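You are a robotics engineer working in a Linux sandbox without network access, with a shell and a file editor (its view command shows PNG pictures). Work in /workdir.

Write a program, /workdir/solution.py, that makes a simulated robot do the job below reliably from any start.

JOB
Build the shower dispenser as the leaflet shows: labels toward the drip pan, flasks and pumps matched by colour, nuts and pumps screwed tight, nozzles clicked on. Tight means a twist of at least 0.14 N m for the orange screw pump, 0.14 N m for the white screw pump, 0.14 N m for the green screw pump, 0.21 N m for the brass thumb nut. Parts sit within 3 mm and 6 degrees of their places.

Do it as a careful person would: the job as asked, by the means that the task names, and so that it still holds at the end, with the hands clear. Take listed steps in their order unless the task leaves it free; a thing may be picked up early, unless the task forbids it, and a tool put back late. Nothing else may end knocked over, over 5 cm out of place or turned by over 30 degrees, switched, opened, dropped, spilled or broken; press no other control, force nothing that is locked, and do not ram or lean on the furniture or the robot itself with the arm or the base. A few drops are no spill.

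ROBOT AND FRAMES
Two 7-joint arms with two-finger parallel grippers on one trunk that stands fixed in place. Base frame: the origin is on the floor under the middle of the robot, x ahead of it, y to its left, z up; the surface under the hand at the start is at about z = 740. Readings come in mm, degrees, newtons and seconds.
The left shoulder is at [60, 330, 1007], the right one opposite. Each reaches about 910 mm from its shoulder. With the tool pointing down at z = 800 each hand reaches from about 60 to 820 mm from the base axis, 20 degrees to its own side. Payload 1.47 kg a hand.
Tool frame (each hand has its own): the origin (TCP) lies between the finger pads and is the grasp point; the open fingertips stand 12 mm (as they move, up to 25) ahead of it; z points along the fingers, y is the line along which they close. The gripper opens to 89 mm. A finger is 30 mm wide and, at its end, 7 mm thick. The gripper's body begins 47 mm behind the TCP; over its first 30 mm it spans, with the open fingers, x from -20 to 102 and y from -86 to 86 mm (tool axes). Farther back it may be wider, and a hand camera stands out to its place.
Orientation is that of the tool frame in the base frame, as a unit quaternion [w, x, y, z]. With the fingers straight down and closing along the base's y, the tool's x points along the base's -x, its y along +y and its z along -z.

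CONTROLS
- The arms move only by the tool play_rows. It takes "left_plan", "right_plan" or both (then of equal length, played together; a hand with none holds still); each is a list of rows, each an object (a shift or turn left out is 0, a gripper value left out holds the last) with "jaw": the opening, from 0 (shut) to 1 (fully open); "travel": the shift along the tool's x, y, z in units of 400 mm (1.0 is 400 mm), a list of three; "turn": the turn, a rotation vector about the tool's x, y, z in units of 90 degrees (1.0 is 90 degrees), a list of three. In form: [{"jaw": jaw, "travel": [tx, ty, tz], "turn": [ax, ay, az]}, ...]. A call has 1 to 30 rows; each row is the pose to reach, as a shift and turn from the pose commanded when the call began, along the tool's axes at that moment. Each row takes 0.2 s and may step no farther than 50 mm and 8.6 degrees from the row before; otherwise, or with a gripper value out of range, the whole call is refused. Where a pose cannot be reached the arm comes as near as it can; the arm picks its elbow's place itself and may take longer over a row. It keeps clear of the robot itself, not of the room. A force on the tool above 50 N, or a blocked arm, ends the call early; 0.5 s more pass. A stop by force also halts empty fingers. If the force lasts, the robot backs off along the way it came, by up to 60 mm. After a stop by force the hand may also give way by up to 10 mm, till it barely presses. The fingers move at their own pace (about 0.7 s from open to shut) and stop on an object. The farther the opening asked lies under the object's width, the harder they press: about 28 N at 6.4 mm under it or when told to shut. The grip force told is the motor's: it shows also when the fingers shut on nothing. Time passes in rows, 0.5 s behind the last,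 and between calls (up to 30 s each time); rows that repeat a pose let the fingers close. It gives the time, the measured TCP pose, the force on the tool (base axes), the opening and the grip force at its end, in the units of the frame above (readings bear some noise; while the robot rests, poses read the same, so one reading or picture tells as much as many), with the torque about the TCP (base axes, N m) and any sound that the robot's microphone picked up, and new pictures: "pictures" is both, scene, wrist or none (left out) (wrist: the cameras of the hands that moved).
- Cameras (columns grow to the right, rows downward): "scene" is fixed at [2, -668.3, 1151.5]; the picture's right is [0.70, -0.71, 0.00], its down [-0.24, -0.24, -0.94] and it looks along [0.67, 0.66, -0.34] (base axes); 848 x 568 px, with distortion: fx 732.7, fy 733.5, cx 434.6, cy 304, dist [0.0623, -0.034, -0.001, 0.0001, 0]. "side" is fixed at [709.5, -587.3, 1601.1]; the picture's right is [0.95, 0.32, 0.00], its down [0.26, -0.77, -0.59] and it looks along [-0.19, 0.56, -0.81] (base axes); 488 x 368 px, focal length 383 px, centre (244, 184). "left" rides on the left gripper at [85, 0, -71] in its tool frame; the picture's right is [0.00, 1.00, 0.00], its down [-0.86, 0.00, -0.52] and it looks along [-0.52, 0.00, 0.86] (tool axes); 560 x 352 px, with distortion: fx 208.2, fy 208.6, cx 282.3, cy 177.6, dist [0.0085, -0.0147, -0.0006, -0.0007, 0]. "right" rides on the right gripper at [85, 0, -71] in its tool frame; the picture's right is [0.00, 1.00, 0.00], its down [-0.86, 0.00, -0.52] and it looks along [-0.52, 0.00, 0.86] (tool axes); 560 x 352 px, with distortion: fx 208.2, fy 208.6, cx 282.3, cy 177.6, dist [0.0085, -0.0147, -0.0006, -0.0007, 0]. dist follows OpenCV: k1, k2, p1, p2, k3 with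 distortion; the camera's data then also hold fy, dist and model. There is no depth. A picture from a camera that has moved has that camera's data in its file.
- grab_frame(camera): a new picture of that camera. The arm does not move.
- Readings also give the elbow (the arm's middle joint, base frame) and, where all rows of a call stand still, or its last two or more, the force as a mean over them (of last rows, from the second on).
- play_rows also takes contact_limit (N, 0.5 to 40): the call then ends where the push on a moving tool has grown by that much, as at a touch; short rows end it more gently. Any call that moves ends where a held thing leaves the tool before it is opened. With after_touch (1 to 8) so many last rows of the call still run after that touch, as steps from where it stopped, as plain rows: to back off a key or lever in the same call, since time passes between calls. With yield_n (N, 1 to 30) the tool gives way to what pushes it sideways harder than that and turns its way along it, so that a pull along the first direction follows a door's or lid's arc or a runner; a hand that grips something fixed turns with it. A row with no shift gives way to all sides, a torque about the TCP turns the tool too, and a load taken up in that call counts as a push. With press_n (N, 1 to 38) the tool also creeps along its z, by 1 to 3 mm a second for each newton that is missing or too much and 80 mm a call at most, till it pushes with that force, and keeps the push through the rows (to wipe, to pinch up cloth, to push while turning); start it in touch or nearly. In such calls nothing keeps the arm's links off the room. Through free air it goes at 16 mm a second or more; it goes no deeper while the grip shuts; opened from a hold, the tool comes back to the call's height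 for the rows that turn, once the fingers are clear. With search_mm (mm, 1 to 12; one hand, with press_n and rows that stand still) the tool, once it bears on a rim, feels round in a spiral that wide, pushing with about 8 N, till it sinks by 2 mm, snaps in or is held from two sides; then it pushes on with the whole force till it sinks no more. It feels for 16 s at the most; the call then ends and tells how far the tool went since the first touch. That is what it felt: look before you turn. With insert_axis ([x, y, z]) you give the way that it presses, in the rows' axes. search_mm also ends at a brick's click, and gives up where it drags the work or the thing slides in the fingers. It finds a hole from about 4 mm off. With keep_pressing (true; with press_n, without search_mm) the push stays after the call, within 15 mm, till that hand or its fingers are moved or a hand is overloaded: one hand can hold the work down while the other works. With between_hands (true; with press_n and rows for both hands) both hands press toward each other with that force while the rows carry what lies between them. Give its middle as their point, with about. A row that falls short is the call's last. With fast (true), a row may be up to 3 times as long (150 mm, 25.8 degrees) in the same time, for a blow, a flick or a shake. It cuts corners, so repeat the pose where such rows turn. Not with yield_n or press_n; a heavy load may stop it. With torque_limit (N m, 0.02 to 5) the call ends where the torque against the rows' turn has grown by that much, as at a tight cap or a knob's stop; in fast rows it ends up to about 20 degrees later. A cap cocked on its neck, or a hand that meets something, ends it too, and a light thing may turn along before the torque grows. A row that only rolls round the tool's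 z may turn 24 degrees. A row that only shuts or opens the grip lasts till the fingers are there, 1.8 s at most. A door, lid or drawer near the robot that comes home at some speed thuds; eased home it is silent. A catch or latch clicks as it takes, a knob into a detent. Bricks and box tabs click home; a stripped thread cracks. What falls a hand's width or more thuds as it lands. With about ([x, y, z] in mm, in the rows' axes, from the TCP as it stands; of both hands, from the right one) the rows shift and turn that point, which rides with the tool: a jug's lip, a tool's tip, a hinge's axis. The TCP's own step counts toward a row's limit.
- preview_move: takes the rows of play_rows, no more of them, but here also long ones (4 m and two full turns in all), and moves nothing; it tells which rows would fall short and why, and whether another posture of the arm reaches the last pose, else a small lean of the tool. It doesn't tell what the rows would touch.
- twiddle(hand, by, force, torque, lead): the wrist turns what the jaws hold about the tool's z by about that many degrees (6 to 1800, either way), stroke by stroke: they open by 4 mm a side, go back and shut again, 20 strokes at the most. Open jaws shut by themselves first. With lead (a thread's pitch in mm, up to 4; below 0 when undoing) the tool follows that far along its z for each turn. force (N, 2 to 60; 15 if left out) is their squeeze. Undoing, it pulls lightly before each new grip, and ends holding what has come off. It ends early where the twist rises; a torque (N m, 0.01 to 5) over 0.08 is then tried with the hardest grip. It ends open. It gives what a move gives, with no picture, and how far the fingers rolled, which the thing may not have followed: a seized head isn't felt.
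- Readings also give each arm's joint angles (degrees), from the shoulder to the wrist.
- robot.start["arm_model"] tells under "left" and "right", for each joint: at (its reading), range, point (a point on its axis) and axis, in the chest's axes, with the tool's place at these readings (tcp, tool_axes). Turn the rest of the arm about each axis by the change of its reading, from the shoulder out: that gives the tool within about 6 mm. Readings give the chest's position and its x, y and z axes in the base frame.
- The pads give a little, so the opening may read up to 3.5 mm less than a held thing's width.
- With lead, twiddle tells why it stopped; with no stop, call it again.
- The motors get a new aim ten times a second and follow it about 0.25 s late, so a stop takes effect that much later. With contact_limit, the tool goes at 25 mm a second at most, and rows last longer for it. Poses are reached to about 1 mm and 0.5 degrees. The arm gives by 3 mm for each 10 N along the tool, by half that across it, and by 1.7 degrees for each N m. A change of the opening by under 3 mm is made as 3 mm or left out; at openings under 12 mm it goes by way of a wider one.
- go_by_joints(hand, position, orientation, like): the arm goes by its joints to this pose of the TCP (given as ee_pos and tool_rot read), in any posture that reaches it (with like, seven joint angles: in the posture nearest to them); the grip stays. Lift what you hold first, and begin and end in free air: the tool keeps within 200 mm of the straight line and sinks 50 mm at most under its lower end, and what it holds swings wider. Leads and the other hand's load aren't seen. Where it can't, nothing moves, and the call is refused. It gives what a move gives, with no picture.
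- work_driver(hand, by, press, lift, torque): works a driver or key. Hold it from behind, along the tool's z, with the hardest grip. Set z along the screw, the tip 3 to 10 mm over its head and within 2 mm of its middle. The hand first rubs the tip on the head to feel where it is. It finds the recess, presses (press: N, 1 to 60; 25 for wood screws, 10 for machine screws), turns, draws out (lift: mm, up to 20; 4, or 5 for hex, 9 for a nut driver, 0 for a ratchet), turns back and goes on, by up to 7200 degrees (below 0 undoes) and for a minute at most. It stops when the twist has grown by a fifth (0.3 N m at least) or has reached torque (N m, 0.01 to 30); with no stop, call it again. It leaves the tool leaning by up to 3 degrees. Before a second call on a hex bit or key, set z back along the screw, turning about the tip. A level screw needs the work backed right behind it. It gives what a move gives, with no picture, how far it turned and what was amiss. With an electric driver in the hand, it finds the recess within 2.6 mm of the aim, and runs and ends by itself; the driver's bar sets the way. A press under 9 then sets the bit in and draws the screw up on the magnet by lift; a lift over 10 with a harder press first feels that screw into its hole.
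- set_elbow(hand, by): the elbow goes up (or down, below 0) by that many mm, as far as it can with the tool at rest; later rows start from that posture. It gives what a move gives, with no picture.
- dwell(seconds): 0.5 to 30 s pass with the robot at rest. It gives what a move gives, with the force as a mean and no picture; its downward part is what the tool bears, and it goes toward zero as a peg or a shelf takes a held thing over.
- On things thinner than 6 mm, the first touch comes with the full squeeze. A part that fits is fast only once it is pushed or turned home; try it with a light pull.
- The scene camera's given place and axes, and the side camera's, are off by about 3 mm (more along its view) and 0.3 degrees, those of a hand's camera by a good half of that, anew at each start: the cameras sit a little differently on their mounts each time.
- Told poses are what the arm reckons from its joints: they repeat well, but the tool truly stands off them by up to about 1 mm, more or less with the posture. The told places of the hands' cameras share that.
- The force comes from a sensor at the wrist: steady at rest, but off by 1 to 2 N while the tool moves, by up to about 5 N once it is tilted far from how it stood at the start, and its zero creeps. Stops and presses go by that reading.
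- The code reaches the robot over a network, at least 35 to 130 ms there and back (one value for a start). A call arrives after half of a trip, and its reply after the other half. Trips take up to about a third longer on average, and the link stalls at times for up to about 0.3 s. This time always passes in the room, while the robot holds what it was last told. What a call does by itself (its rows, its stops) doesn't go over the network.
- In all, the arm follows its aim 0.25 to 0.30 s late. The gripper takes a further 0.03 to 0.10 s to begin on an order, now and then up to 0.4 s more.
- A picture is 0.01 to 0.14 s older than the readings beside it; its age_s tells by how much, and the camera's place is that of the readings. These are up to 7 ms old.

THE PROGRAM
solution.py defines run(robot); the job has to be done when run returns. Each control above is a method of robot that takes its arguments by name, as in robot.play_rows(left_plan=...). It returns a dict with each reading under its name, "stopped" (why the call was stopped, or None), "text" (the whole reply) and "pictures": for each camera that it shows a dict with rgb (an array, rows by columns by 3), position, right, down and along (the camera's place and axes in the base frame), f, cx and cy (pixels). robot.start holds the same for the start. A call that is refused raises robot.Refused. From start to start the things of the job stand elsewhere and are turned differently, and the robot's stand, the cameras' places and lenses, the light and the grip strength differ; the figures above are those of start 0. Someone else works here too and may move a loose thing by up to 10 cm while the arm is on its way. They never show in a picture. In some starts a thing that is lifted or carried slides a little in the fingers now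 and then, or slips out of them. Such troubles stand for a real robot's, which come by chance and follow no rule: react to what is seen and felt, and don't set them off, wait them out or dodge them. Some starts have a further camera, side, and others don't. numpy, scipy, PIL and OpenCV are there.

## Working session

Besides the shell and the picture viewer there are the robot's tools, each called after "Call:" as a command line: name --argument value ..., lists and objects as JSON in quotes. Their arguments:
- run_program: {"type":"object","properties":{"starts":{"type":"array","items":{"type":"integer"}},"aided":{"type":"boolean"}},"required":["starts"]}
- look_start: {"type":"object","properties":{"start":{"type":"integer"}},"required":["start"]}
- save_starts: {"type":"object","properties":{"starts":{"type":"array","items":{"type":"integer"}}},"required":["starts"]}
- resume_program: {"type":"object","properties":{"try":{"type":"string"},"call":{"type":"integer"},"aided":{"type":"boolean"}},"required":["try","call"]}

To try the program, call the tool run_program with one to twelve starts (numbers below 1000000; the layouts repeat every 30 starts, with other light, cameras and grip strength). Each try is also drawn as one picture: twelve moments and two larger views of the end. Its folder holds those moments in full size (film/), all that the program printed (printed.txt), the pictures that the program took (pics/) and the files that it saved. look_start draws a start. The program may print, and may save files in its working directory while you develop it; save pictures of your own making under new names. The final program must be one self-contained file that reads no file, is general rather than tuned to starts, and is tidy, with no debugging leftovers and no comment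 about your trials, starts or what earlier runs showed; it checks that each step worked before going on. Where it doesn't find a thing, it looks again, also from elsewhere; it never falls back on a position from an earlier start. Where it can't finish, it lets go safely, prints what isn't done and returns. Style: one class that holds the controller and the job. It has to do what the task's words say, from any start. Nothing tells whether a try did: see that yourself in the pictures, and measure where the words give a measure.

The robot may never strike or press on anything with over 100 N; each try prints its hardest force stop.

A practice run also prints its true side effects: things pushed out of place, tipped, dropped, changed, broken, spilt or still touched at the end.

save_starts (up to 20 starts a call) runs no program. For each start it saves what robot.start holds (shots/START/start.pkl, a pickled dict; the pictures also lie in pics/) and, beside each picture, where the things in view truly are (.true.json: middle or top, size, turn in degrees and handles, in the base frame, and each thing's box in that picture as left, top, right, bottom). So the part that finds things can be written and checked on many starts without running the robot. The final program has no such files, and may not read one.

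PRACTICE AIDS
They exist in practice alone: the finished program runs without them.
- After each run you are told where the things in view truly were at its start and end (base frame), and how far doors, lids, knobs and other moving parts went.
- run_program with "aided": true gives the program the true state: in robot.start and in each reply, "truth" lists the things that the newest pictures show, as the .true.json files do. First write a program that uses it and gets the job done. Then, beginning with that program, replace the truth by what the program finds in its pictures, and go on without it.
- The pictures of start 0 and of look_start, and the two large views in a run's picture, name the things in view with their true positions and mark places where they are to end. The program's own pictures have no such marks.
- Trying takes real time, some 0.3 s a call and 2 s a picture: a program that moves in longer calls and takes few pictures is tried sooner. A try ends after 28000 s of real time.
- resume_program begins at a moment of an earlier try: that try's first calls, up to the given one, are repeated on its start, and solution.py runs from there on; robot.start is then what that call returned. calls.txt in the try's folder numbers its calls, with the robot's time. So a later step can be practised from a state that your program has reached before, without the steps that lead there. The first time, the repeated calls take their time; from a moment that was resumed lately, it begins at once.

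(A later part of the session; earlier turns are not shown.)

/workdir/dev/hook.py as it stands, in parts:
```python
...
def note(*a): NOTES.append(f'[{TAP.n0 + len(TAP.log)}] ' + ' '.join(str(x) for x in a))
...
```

Call:
run_program --starts '[115,116,117,118,119,120,121,122,123,124,125,126]'

```text
start 115: the program ran to its end; ended at 1699 s after 617 calls; force stops 2, the hardest at 50 N; side effects: none; picture: runs/046_start115/film.png
truly, at the start (base frame, mm): dispenser base middle [579.0, -7.0, 809.0], turned -74.0 degrees; square shampoo flask middle [765.0, 289.0, 803.0], turned -47.0 degrees; square conditioner flask middle [702.0, 217.0, 803.0], turned -82.0 degrees; square body wash flask middle [653.0, 327.0, 803.0], turned -63.0 degrees; yoke plate middle [715.0, 0.0, 759.0], turned -90.0 degrees; post sleeve middle [536.0, 246.0, 793.0], turned -90.0 degrees; post sleeve middle [619.0, 240.0, 793.0], turned -68.0 degrees; blue drip pan middle [428.0, 287.0, 750.0], turned -87.0 degrees; drip grid middle [427.0, -22.0, 755.0], turned -83.0 degrees; orange screw pump middle [670.0, -300.0, 803.0], turned -90.0 degrees; black nozzle middle [482.0, -248.0, 749.0], turned -120.0 degrees; white screw pump middle [670.0, -360.0, 803.0], turned -90.0 degrees; black nozzle middle [581.0, -251.0, 749.0], turned -67.0 degrees; green screw pump middle [670.0, -240.0, 803.0], turned -90.0 degrees; black nozzle middle [455.0, -382.0, 749.0], turned -111.0 degrees; brass thumb nut middle [419.0, -177.0, 750.0], turned -89.0 degrees
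truly, at the end (base frame, mm): dispenser base middle [579.0, -7.0, 809.0], turned -74.0 degrees; square shampoo flask middle [588.0, 67.0, 815.0], turned -74.0 degrees; square conditioner flask middle [607.0, 1.0, 815.0], turned -74.0 degrees; square body wash flask middle [625.0, -64.0, 815.0], turned -74.0 degrees; yoke plate middle [607.0, 0.0, 861.0], turned -74.0 degrees; post sleeve middle [640.0, -116.0, 805.0], turned -29.0 degrees; post sleeve middle [574.0, 118.0, 805.0], turned -7.0 degrees; blue drip pan middle [547.0, -15.0, 762.0], turned -74.0 degrees; drip grid middle [548.0, -15.0, 771.0], turned -75.0 degrees; orange screw pump middle [588.0, 67.0, 848.0], turned -59.0 degrees; black nozzle middle [575.0, 63.0, 900.0], turned -74.0 degrees; white screw pump middle [607.0, 1.0, 848.0], turned -45.0 degrees; black nozzle middle [611.0, -68.0, 900.0], turned -75.0 degrees; green screw pump middle [625.0, -64.0, 848.0], turned -74.0 degrees; black nozzle middle [593.0, -2.0, 900.0], turned -75.0 degrees; brass thumb nut middle [574.0, 118.0, 874.0], turned -70.0 degrees
The dispenser is built.

start 116: the program ran to its end; ended at 1791 s after 688 calls; force stops 0; side effects: none; picture: runs/046_start116/film.png
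truly, at the start (base frame, mm): dispenser base middle [557.0, 15.0, 809.0], turned -86.0 degrees; square shampoo flask middle [677.0, 383.0, 803.0], turned -95.0 degrees; square conditioner flask middle [723.0, 231.0, 803.0], turned -81.0 degrees; square body wash flask middle [676.0, 319.0, 803.0], turned -100.0 degrees; yoke plate middle [715.0, 0.0, 759.0], turned -90.0 degrees; post sleeve middle [645.0, 188.0, 793.0], turned -114.0 degrees; post sleeve middle [581.0, 212.0, 793.0], turned -62.0 degrees; blue drip pan middle [499.0, 349.0, 750.0], turned -81.0 degrees; drip grid middle [432.0, -42.0, 755.0], turned -100.0 degrees; orange screw pump middle [670.0, -300.0, 803.0], turned -90.0 degrees; black nozzle middle [502.0, -250.0, 749.0], turned -91.0 degrees; white screw pump middle [670.0, -360.0, 803.0], turned -90.0 degrees; black nozzle middle [545.0, -315.0, 749.0], turned -72.0 degrees; green screw pump middle [670.0, -240.0, 803.0], turned -90.0 degrees; black nozzle middle [555.0, -396.0, 749.0], turned -97.0 degrees; brass thumb nut middle [463.0, -194.0, 750.0], turned -80.0 degrees
truly, at the end (base frame, mm): dispenser base middle [557.0, 15.0, 809.0], turned -86.0 degrees; square shampoo flask middle [582.0, 85.0, 815.0], turned -86.0 degrees; square conditioner flask middle [586.0, 18.0, 815.0], turned -86.0 degrees; square body wash flask middle [591.0, -50.0, 815.0], turned -86.0 degrees; yoke plate middle [587.0, 17.0, 861.0], turned -86.0 degrees; post sleeve middle [578.0, 139.0, 805.0], turned -49.0 degrees; post sleeve middle [595.0, -104.0, 805.0], turned -13.0 degrees; blue drip pan middle [524.0, 13.0, 762.0], turned -86.0 degrees; drip grid middle [524.0, 13.0, 771.0], turned -86.0 degrees; orange screw pump middle [582.0,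 85.0, 848.0], turned -41.0 degrees; black nozzle middle [567.0, 84.0, 900.0], turned -87.0 degrees; white screw pump middle [586.0, 18.0, 848.0], turned -41.0 degrees; black nozzle middle [572.0, 17.0, 900.0], turned -87.0 degrees; green screw pump middle [591.0, -50.0, 848.0], turned -71.0 degrees; black nozzle middle [577.0, -51.0, 900.0], turned -87.0 degrees; brass thumb nut middle [577.0, 139.0, 874.0], turned -54.0 degrees
Setback: the yoke does not sit in its place.
The dispenser is built.

start 117: the program ran to its end; ended at 2600 s after 1053 calls; force stops 0; side effects: none; picture: runs/046_start117/film.png
truly, at the start (base frame, mm): dispenser base middle [542.0, 17.0, 809.0], turned -94.0 degrees; square shampoo flask middle [589.0, 373.0, 803.0], turned -119.0 degrees; square conditioner flask middle [695.0, 221.0, 803.0], turned -109.0 degrees; square body wash flask middle [723.0, 310.0, 803.0], turned -96.0 degrees; yoke plate middle [715.0, 0.0, 759.0], turned -90.0 degrees; post sleeve middle [607.0, 191.0, 793.0], turned -85.0 degrees; post sleeve middle [526.0, 241.0, 793.0], turned -120.0 degrees; blue drip pan middle [451.0, 332.0, 750.0], turned -97.0 degrees; drip grid middle [426.0, 23.0, 755.0], turned -85.0 degrees; orange screw pump middle [670.0, -300.0, 803.0], turned -90.0 degrees; black nozzle middle [513.0, -193.0, 749.0], turned -82.0 degrees; white screw pump middle [670.0, -360.0, 803.0], turned -90.0 degrees; black nozzle middle [539.0, -267.0, 749.0], turned -64.0 degrees; green screw pump middle [670.0, -240.0, 803.0], turned -90.0 degrees; black nozzle middle [511.0, -357.0, 749.0], turned -104.0 degrees; brass thumb nut middle [407.0, -124.0, 750.0], turned -85.0 degrees
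truly, at the end (base frame, mm): dispenser base middle [542.0, 17.0, 809.0], turned -94.0 degrees; square shampoo flask middle [576.0, 83.0, 815.0], turned -94.0 degrees; square conditioner flask middle [572.0, 16.0, 815.0], turned -94.0 degrees; square body wash flask middle [567.0, -53.0, 815.0], turned -94.0 degrees; yoke plate middle [570.0, 14.0, 861.0], turned -94.0 degrees; post sleeve middle [579.0, 137.0, 805.0], turned 87.0 degrees; post sleeve middle [563.0, -107.0, 805.0], turned -62.0 degrees; blue drip pan middle [510.0, 19.0, 762.0], turned -94.0 degrees; drip grid middle [510.0, 18.0, 771.0], turned -94.0 degrees; orange screw pump middle [576.0, 83.0, 848.0], turned -58.0 degrees; black nozzle middle [557.0, 17.0, 900.0], turned -95.0 degrees; white screw pump middle [572.0, 16.0, 848.0], turned -49.0 degrees; black nozzle middle [553.0, -52.0, 900.0], turned -93.0 degrees; green screw pump middle [567.0, -53.0, 848.0], turned -79.0 degrees; black nozzle middle [562.0, 84.0, 900.0], turned -94.0 degrees; brass thumb nut middle [579.0, 137.0, 874.0], turned -68.0 degrees
Setback: the pan slipped out of the fingers.
Setback: the sleeve slipped out of the fingers.
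Setback: the sleeve slipped out of the fingers.
Setback: the left hand did not get where it should.
Setback: the sleeve slipped out of the fingers.
The dispenser is built.

start 118: the program ran to its end; ended at 1748 s after 621 calls; force stops 0; side effects: none; picture: runs/046_start118/film.png
truly, at the start (base frame, mm): dispenser base middle [569.0, -38.0, 809.0], turned -80.0 degrees; square shampoo flask middle [581.0, 432.0, 803.0], turned -98.0 degrees; square conditioner flask middle [603.0, 153.0, 803.0], turned -99.0 degrees; square body wash flask middle [681.0, 244.0, 803.0], turned -80.0 degrees; yoke plate middle [715.0, 0.0, 759.0], turned -90.0 degrees; post sleeve middle [467.0, 198.0, 793.0], turned -109.0 degrees; post sleeve middle [588.0, 304.0, 793.0], turned -76.0 degrees; blue drip pan middle [462.0, 333.0, 750.0], turned -74.0 degrees; drip grid middle [438.0, -13.0, 755.0], turned -98.0 degrees; orange screw pump middle [670.0, -300.0, 803.0], turned -90.0 degrees; black nozzle middle [562.0, -249.0, 749.0], turned -104.0 degrees; white screw pump middle [670.0, -360.0, 803.0], turned -90.0 degrees; black nozzle middle [462.0, -326.0, 749.0], turned -86.0 degrees; green screw pump middle [670.0, -240.0, 803.0], turned -90.0 degrees; black nozzle middle [472.0, -370.0, 749.0], turned -80.0 degrees; brass thumb nut middle [412.0, -192.0, 750.0], turned -60.0 degrees
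truly, at the end (base frame, mm): dispenser base middle [569.0, -38.0, 809.0], turned -80.0 degrees; square shampoo flask middle [586.0, 35.0, 815.0], turned -80.0 degrees; square conditioner flask middle [598.0, -33.0, 815.0], turned -80.0 degrees; square body wash flask middle [610.0, -100.0, 815.0], turned -80.0 degrees; yoke plate middle [598.0, -34.0, 861.0], turned -80.0 degrees; post sleeve middle [576.0, 87.0, 805.0], turned -3.0 degrees; post sleeve middle [619.0, -153.0, 805.0], turned -35.0 degrees; blue drip pan middle [537.0, -44.0, 762.0], turned -79.0 degrees; drip grid middle [536.0, -45.0, 771.0], turned -79.0 degrees; orange screw pump middle [586.0, 35.0, 848.0], turned -64.0 degrees; black nozzle middle [572.0, 32.0, 900.0], turned -80.0 degrees; white screw pump middle [598.0, -33.0, 848.0], turned -50.0 degrees; black nozzle middle [596.0, -102.0, 900.0], turned -80.0 degrees; green screw pump middle [610.0, -100.0, 848.0], turned -65.0 degrees; black nozzle middle [584.0, -35.0, 900.0], turned -80.0 degrees; brass thumb nut middle [576.0, 87.0, 874.0], turned -45.0 degrees
Setback: the grid slipped out of the fingers.
The dispenser is built.

start 119: the program ran to its end; ended at 2131 s after 783 calls; force stops 0; side effects: none; picture: runs/046_start119/film.png
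truly, at the start (base frame, mm): dispenser base middle [596.0, 21.0, 809.0], turned -96.0 degrees; square shampoo flask middle [750.0, 284.0, 803.0], turned -50.0 degrees; square conditioner flask middle [673.0, 241.0, 803.0], turned -86.0 degrees; square body wash flask middle [662.0, 350.0, 803.0], turned -111.0 degrees; yoke plate middle [715.0, 0.0, 759.0], turned -90.0 degrees; post sleeve middle [614.0, 196.0, 793.0], turned -110.0 degrees; post sleeve middle [569.0, 230.0, 793.0], turned -77.0 degrees; blue drip pan middle [468.0, 312.0, 750.0], turned -79.0 degrees; drip grid middle [430.0, -21.0, 755.0], turned -89.0 degrees; orange screw pump middle [670.0, -300.0, 803.0], turned -90.0 degrees; black nozzle middle [470.0, -223.0, 749.0], turned -87.0 degrees; white screw pump middle [670.0, -360.0, 803.0], turned -90.0 degrees; black nozzle middle [494.0, -280.0, 749.0], turned -69.0 degrees; green screw pump middle [670.0, -240.0, 803.0], turned -90.0 degrees; black nozzle middle [534.0, -415.0, 749.0], turned -51.0 degrees; brass thumb nut middle [484.0, -136.0, 750.0], turned -105.0 degrees
truly, at the end (base frame, mm): dispenser base middle [595.0, 21.0, 809.0], turned -96.0 degrees; square shampoo flask middle [631.0, 85.0, 815.0], turned -95.0 degrees; square conditioner flask middle [624.0, 18.0, 815.0], turned -96.0 degrees; square body wash flask middle [618.0, -50.0, 815.0], turned -96.0 degrees; yoke plate middle [625.0, 17.0, 861.0], turned -96.0 degrees; post sleeve middle [613.0, -104.0, 805.0], turned -86.0 degrees; post sleeve middle [637.0, 139.0, 805.0], turned -97.0 degrees; blue drip pan middle [563.0, 24.0, 762.0], turned -96.0 degrees; drip grid middle [562.0, 23.0, 771.0], turned -95.0 degrees; orange screw pump middle [631.0,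 85.0, 848.0], turned -50.0 degrees; black nozzle middle [617.0, 86.0, 900.0], turned -94.0 degrees; white screw pump middle [624.0, 18.0, 848.0], turned -50.0 degrees; black nozzle middle [604.0, -49.0, 900.0], turned -96.0 degrees; green screw pump middle [618.0, -50.0, 848.0], turned -66.0 degrees; black nozzle middle [610.0, 19.0, 900.0], turned -96.0 degrees; brass thumb nut middle [636.0, 139.0, 874.0], turned -88.0 degrees
Setback: the nozzle slipped out of the fingers.
Setback: the nozzle does not stand yet.
The dispenser is built.

start 120: the program ran to its end; ended at 1996 s after 747 calls; force stops 0; side effects: none; picture: runs/046_start120/film.png
truly, at the start (base frame, mm): dispenser base middle [600.0, -40.0, 809.0], turned -88.0 degrees; square shampoo flask middle [756.0, 351.0, 803.0], turned -65.0 degrees; square conditioner flask middle [645.0, 188.0, 803.0], turned -101.0 degrees; square body wash flask middle [723.0, 243.0, 803.0], turned -70.0 degrees; yoke plate middle [715.0, 0.0, 759.0], turned -90.0 degrees; post sleeve middle [439.0, 167.0, 793.0], turned -95.0 degrees; post sleeve middle [587.0, 269.0, 793.0], turned -80.0 degrees; blue drip pan middle [515.0, 330.0, 750.0], turned -91.0 degrees; drip grid middle [446.0, 26.0, 755.0], turned -96.0 degrees; orange screw pump middle [670.0, -300.0, 803.0], turned -90.0 degrees; black nozzle middle [527.0, -219.0, 749.0], turned -96.0 degrees; white screw pump middle [670.0, -360.0, 803.0], turned -90.0 degrees; black nozzle middle [500.0, -290.0, 749.0], turned -107.0 degrees; green screw pump middle [670.0, -240.0, 803.0], turned -90.0 degrees; black nozzle middle [495.0, -385.0, 749.0], turned -116.0 degrees; brass thumb nut middle [406.0, -128.0, 750.0], turned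 -84.0 degrees
truly, at the end (base frame, mm): dispenser base middle [600.0, -40.0, 809.0], turned -88.0 degrees; square shampoo flask middle [626.0, 29.0, 815.0], turned -88.0 degrees; square conditioner flask middle [629.0, -39.0, 815.0], turned -88.0 degrees; square body wash flask middle [631.0, -107.0, 815.0], turned -88.0 degrees; yoke plate middle [629.0, -38.0, 861.0], turned -88.0 degrees; post sleeve middle [633.0, -161.0, 805.0], turned 178.0 degrees; post sleeve middle [625.0, 83.0, 805.0], turned -39.0 degrees; blue drip pan middle [567.0, -41.0, 762.0], turned -88.0 degrees; drip grid middle [567.0, -41.0, 771.0], turned -88.0 degrees; orange screw pump middle [626.0, 29.0, 848.0], turned -43.0 degrees; black nozzle middle [617.0, -108.0, 900.0], turned -87.0 degrees; white screw pump middle [629.0, -39.0, 848.0], turned -59.0 degrees; black nozzle middle [612.0, 29.0, 900.0], turned -88.0 degrees; green screw pump middle [631.0, -107.0, 848.0], turned -73.0 degrees; black nozzle middle [615.0, -39.0, 900.0], turned -87.0 degrees; brass thumb nut middle [633.0, -161.0, 874.0], turned -105.0 degrees
Setback: the pan is not where it was.
The dispenser is built.

start 121: the program ran to its end; ended at 1682 s after 630 calls; force stops 0; side effects: none; picture: runs/046_start121/film.png
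truly, at the start (base frame, mm): dispenser base middle [538.0, -43.0, 809.0], turned -89.0 degrees; square shampoo flask middle [770.0, 381.0, 803.0], turned -101.0 degrees; square conditioner flask middle [723.0, 201.0, 803.0], turned -82.0 degrees; square body wash flask middle [683.0, 345.0, 803.0], turned -124.0 degrees; yoke plate middle [715.0, 0.0, 759.0], turned -90.0 degrees; post sleeve middle [578.0, 237.0, 793.0], turned -66.0 degrees; post sleeve middle [615.0, 166.0, 793.0], turned -79.0 degrees; blue drip pan middle [446.0, 273.0, 750.0], turned -90.0 degrees; drip grid middle [422.0, -7.0, 755.0], turned -98.0 degrees; orange screw pump middle [670.0, -300.0, 803.0], turned -90.0 degrees; black nozzle middle [550.0, -243.0, 749.0], turned -107.0 degrees; white screw pump middle [670.0, -360.0, 803.0], turned -90.0 degrees; black nozzle middle [567.0, -317.0, 749.0], turned -60.0 degrees; green screw pump middle [670.0, -240.0, 803.0], turned -90.0 degrees; black nozzle middle [447.0, -318.0, 749.0], turned -92.0 degrees; brass thumb nut middle [402.0, -126.0, 750.0], turned -86.0 degrees
truly, at the end (base frame, mm): dispenser base middle [537.0, -43.0, 809.0], turned -89.0 degrees; square shampoo flask middle [566.0, 26.0, 815.0], turned -89.0 degrees; square conditioner flask middle [567.0, -42.0, 815.0], turned -89.0 degrees; square body wash flask middle [568.0, -110.0, 815.0], turned -89.0 degrees; yoke plate middle [567.0, -42.0, 861.0], turned -89.0 degrees; post sleeve middle [568.0, -165.0, 805.0], turned -20.0 degrees; post sleeve middle [565.0, 79.0, 805.0], turned -18.0 degrees; blue drip pan middle [504.0, -43.0, 762.0], turned -89.0 degrees; drip grid middle [505.0, -44.0, 771.0], turned -89.0 degrees; orange screw pump middle [566.0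, 26.0, 848.0], turned -74.0 degrees; black nozzle middle [551.0, 26.0, 900.0], turned -90.0 degrees; white screw pump middle [567.0, -42.0, 848.0], turned -45.0 degrees; black nozzle middle [553.0, -110.0, 900.0], turned -89.0 degrees; green screw pump middle [568.0, -110.0, 848.0], turned -73.0 degrees; black nozzle middle [553.0, -42.0, 900.0], turned -89.0 degrees; brass thumb nut middle [565.0, 80.0, 874.0], turned -65.0 degrees
The dispenser is built.

start 122: the program ran to its end; ended at 1840 s after 648 calls; force stops 0; side effects: none; picture: runs/046_start122/film.png
truly, at the start (base frame, mm): dispenser base middle [579.0, -26.0, 809.0], turned -100.0 degrees; square shampoo flask middle [590.0, 366.0, 803.0], turned -72.0 degrees; square conditioner flask middle [688.0, 237.0, 803.0], turned -74.0 degrees; square body wash flask middle [709.0, 319.0, 803.0], turned -99.0 degrees; yoke plate middle [715.0, 0.0, 759.0], turned -90.0 degrees; post sleeve middle [626.0, 232.0, 793.0], turned -68.0 degrees; post sleeve middle [528.0, 311.0, 793.0], turned -112.0 degrees; blue drip pan middle [429.0, 182.0, 750.0], turned -86.0 degrees; drip grid middle [459.0, -78.0, 755.0], turned -90.0 degrees; orange screw pump middle [670.0, -300.0, 803.0], turned -90.0 degrees; black nozzle middle [529.0, -223.0, 749.0], turned -119.0 degrees; white screw pump middle [670.0, -360.0, 803.0], turned -90.0 degrees; black nozzle middle [565.0, -306.0, 749.0], turned -116.0 degrees; green screw pump middle [670.0, -240.0, 803.0], turned -90.0 degrees; black nozzle middle [573.0, -413.0, 749.0], turned -109.0 degrees; brass thumb nut middle [435.0, -238.0, 750.0], turned -99.0 degrees
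truly, at the end (base frame, mm): dispenser base middle [578.0, -26.0, 809.0], turned -100.0 degrees; square shampoo flask middle [620.0, 36.0, 815.0], turned -100.0 degrees; square conditioner flask middle [607.0, -31.0, 815.0], turned -100.0 degrees; square body wash flask middle [595.0, -98.0, 815.0], turned -101.0 degrees; yoke plate middle [607.0, -31.0, 861.0], turned -101.0 degrees; post sleeve middle [585.0, -151.0, 805.0], turned -33.0 degrees; post sleeve middle [630.0, 89.0, 805.0], turned -78.0 degrees; blue drip pan middle [546.0, -20.0, 762.0], turned -101.0 degrees; drip grid middle [547.0, -19.0, 771.0], turned -101.0 degrees; orange screw pump middle [620.0, 36.0, 848.0], turned -55.0 degrees; black nozzle middle [593.0, -28.0, 900.0], turned -101.0 degrees; white screw pump middle [607.0, -31.0, 848.0], turned -56.0 degrees; black nozzle middle [606.0, 39.0, 900.0], turned -100.0 degrees; green screw pump middle [595.0, -98.0, 848.0], turned -85.0 degrees; black nozzle middle [581.0, -95.0, 900.0], turned -100.0 degrees; brass thumb nut middle [629.0, 89.0, 874.0], turned -74.0 degrees
Setback: the pan is not where it was.
The dispenser is built.

start 123: the program ran to its end; ended at 1768 s after 652 calls; force stops 0; side effects: none; picture: runs/046_start123/film.png
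truly, at the start (base frame, mm): dispenser base middle [586.0, -31.0, 809.0], turned -79.0 degrees; square shampoo flask middle [664.0, 378.0, 803.0], turned -64.0 degrees; square conditioner flask middle [695.0, 242.0, 803.0], turned -97.0 degrees; square body wash flask middle [767.0, 256.0, 803.0], turned -113.0 degrees; yoke plate middle [715.0, 0.0, 759.0], turned -90.0 degrees; post sleeve middle [663.0, 176.0, 793.0], turned -86.0 degrees; post sleeve middle [569.0, 188.0, 793.0], turned -67.0 degrees; blue drip pan middle [491.0, 257.0, 750.0], turned -101.0 degrees; drip grid middle [463.0, -96.0, 755.0], turned -92.0 degrees; orange screw pump middle [670.0, -300.0, 803.0], turned -90.0 degrees; black nozzle middle [582.0, -216.0, 749.0], turned -100.0 degrees; white screw pump middle [670.0, -360.0, 803.0], turned -90.0 degrees; black nozzle middle [535.0, -290.0, 749.0], turned -81.0 degrees; green screw pump middle [670.0, -240.0, 803.0], turned -90.0 degrees; black nozzle middle [459.0, -382.0, 749.0], turned -52.0 degrees; brass thumb nut middle [417.0, -222.0, 750.0], turned -82.0 degrees
truly, at the end (base frame, mm): dispenser base middle [586.0, -31.0, 809.0], turned -79.0 degrees; square shampoo flask middle [602.0, 42.0, 815.0], turned -79.0 degrees; square conditioner flask middle [615.0, -25.0, 815.0], turned -80.0 degrees; square body wash flask middle [628.0, -92.0, 815.0], turned -79.0 degrees; yoke plate middle [614.0, -25.0, 861.0], turned -79.0 degrees; post sleeve middle [637.0, -145.0, 805.0], turned -60.0 degrees; post sleeve middle [592.0, 95.0, 805.0], turned 5.0 degrees; blue drip pan middle [554.0, -37.0, 762.0], turned -79.0 degrees; drip grid middle [554.0, -38.0, 771.0], turned -80.0 degrees; orange screw pump middle [602.0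, 42.0, 848.0], turned -64.0 degrees; black nozzle middle [614.0, -95.0, 900.0], turned -80.0 degrees; white screw pump middle [615.0, -25.0, 848.0], turned -49.0 degrees; black nozzle middle [601.0, -28.0, 900.0], turned -80.0 degrees; green screw pump middle [628.0, -92.0, 848.0], turned -79.0 degrees; black nozzle middle [588.0, 40.0, 900.0], turned -80.0 degrees; brass thumb nut middle [592.0, 95.0, 874.0], turned -64.0 degrees
The dispenser is built.

start 124: the program ran to its end; ended at 2093 s after 814 calls; force stops 0; side effects: none; picture: runs/046_start124/film.png
truly, at the start (base frame, mm): dispenser base middle [554.0, 32.0, 809.0], turned -83.0 degrees; square shampoo flask middle [744.0, 407.0, 803.0], turned -100.0 degrees; square conditioner flask middle [728.0, 214.0, 803.0], turned -85.0 degrees; square body wash flask middle [634.0, 315.0, 803.0], turned -112.0 degrees; yoke plate middle [715.0, 0.0, 759.0], turned -90.0 degrees; post sleeve middle [579.0, 248.0, 793.0], turned -59.0 degrees; post sleeve middle [675.0, 193.0, 793.0], turned -94.0 degrees; blue drip pan middle [481.0, 290.0, 750.0], turned -82.0 degrees; drip grid middle [413.0, 83.0, 755.0], turned -87.0 degrees; orange screw pump middle [670.0, -300.0, 803.0], turned -90.0 degrees; black nozzle middle [426.0, -200.0, 749.0], turned -93.0 degrees; white screw pump middle [670.0, -360.0, 803.0], turned -90.0 degrees; black nozzle middle [518.0, -297.0, 749.0], turned -68.0 degrees; green screw pump middle [670.0, -240.0, 803.0], turned -90.0 degrees; black nozzle middle [566.0, -396.0, 749.0], turned -85.0 degrees; brass thumb nut middle [409.0, -256.0, 750.0], turned -83.0 degrees
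truly, at the end (base frame, mm): dispenser base middle [554.0, 32.0, 809.0], turned -83.0 degrees; square shampoo flask middle [575.0, 103.0, 815.0], turned -83.0 degrees; square conditioner flask middle [583.0, 36.0, 815.0], turned -83.0 degrees; square body wash flask middle [591.0, -32.0, 815.0], turned -83.0 degrees; yoke plate middle [583.0, 35.0, 861.0], turned -83.0 degrees; post sleeve middle [568.0, 157.0, 805.0], turned -7.0 degrees; post sleeve middle [598.0, -86.0, 805.0], turned -73.0 degrees; blue drip pan middle [522.0, 28.0, 762.0], turned -83.0 degrees; drip grid middle [522.0, 27.0, 771.0], turned -83.0 degrees; orange screw pump middle [575.0, 103.0, 848.0], turned -38.0 degrees; black nozzle middle [561.0, 101.0, 900.0], turned -82.0 degrees; white screw pump middle [583.0, 36.0, 848.0], turned -38.0 degrees; black nozzle middle [569.0, 35.0, 900.0], turned -84.0 degrees; green screw pump middle [591.0, -32.0, 848.0], turned -67.0 degrees; black nozzle middle [577.0, -33.0, 900.0], turned -83.0 degrees; brass thumb nut middle [568.0, 157.0, 874.0], turned -40.0 degrees
Setback: the orange flask slipped out of the fingers.
Setback: the orange flask does not stand yet.
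Setback: the nut is not where it was.
The dispenser is built.

start 125: the program ran to its end; ended at 1765 s after 652 calls; force stops 0; side effects: none; picture: runs/046_start125/film.png
truly, at the start (base frame, mm): dispenser base middle [590.0, -16.0, 809.0], turned -85.0 degrees; square shampoo flask middle [760.0, 366.0, 803.0], turned -121.0 degrees; square conditioner flask middle [708.0, 194.0, 803.0], turned -119.0 degrees; square body wash flask middle [615.0, 271.0, 803.0], turned -98.0 degrees; yoke plate middle [715.0, 0.0, 759.0], turned -90.0 degrees; post sleeve middle [590.0, 184.0, 793.0], turned -51.0 degrees; post sleeve middle [499.0, 172.0, 793.0], turned -99.0 degrees; blue drip pan middle [440.0, 323.0, 750.0], turned -89.0 degrees; drip grid middle [467.0, 44.0, 755.0], turned -101.0 degrees; orange screw pump middle [670.0, -300.0, 803.0], turned -90.0 degrees; black nozzle middle [523.0, -211.0, 749.0], turned -71.0 degrees; white screw pump middle [670.0, -360.0, 803.0], turned -90.0 degrees; black nozzle middle [531.0, -279.0, 749.0], turned -69.0 degrees; green screw pump middle [670.0, -240.0, 803.0], turned -90.0 degrees; black nozzle middle [460.0, -406.0, 749.0], turned -88.0 degrees; brass thumb nut middle [436.0, -150.0, 750.0], turned -64.0 degrees
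truly, at the end (base frame, mm): dispenser base middle [590.0, -16.0, 809.0], turned -85.0 degrees; square shampoo flask middle [613.0, 55.0, 815.0], turned -85.0 degrees; square conditioner flask middle [619.0, -13.0, 815.0], turned -85.0 degrees; square body wash flask middle [625.0, -82.0, 815.0], turned -85.0 degrees; yoke plate middle [619.0, -13.0, 861.0], turned -85.0 degrees; post sleeve middle [629.0, -135.0, 805.0], turned -16.0 degrees; post sleeve middle [609.0, 108.0, 805.0], turned -35.0 degrees; blue drip pan middle [557.0, -20.0, 762.0], turned -85.0 degrees; drip grid middle [558.0, -19.0, 771.0], turned -85.0 degrees; orange screw pump middle [613.0, 55.0, 848.0], turned -41.0 degrees; black nozzle middle [611.0, -83.0, 900.0], turned -86.0 degrees; white screw pump middle [619.0, -13.0, 848.0], turned -54.0 degrees; black nozzle middle [605.0, -14.0, 900.0], turned -86.0 degrees; green screw pump middle [625.0, -82.0, 848.0], turned -70.0 degrees; black nozzle middle [599.0, 54.0, 900.0], turned -86.0 degrees; brass thumb nut middle [608.0, 108.0, 874.0], turned -38.0 degrees
The dispenser is built.

start 126: the program ran to its end; ended at 1717 s after 619 calls; force stops 0; side effects: none; picture: runs/046_start126/film.png
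truly, at the start (base frame, mm): dispenser base middle [578.0, 24.0, 809.0], turned -103.0 degrees; square shampoo flask middle [736.0, 413.0, 803.0], turned -70.0 degrees; square conditioner flask middle [626.0, 223.0, 803.0], turned -74.0 degrees; square body wash flask middle [642.0, 321.0, 803.0], turned -71.0 degrees; yoke plate middle [715.0, 0.0, 759.0], turned -90.0 degrees; post sleeve middle [542.0, 227.0, 793.0], turned -110.0 degrees; post sleeve middle [575.0, 346.0, 793.0], turned -97.0 degrees; blue drip pan middle [459.0, 328.0, 750.0], turned -76.0 degrees; drip grid middle [449.0, 25.0, 755.0], turned -88.0 degrees; orange screw pump middle [670.0, -300.0, 803.0], turned -90.0 degrees; black nozzle middle [534.0, -231.0, 749.0], turned -107.0 degrees; white screw pump middle [670.0, -360.0, 803.0], turned -90.0 degrees; black nozzle middle [455.0, -276.0, 749.0], turned -89.0 degrees; green screw pump middle [670.0, -240.0, 803.0], turned -90.0 degrees; black nozzle middle [560.0, -386.0, 749.0], turned -77.0 degrees; brass thumb nut middle [451.0, -192.0, 750.0], turned -111.0 degrees
truly, at the end (base frame, mm): dispenser base middle [578.0, 24.0, 809.0], turned -103.0 degrees; square shampoo flask middle [622.0, 83.0, 815.0], turned -103.0 degrees; square conditioner flask middle [607.0, 18.0, 815.0], turned -103.0 degrees; square body wash flask middle [591.0, -48.0, 815.0], turned -103.0 degrees; yoke plate middle [607.0, 17.0, 861.0], turned -103.0 degrees; post sleeve middle [579.0, -102.0, 805.0], turned -79.0 degrees; post sleeve middle [635.0, 136.0, 805.0], turned -64.0 degrees; blue drip pan middle [547.0, 32.0, 762.0], turned -103.0 degrees; drip grid middle [547.0, 31.0, 771.0], turned -104.0 degrees; orange screw pump middle [622.0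, 83.0, 848.0], turned -29.0 degrees; black nozzle middle [609.0, 87.0, 900.0], turned -103.0 degrees; white screw pump middle [607.0, 18.0, 848.0], turned -43.0 degrees; black nozzle middle [593.0, 21.0, 900.0], turned -104.0 degrees; green screw pump middle [591.0, -48.0, 848.0], turned -58.0 degrees; black nozzle middle [577.0, -45.0, 900.0], turned -104.0 degrees; brass thumb nut middle [635.0, 136.0, 874.0], turned -89.0 degrees
The dispenser is built.
```

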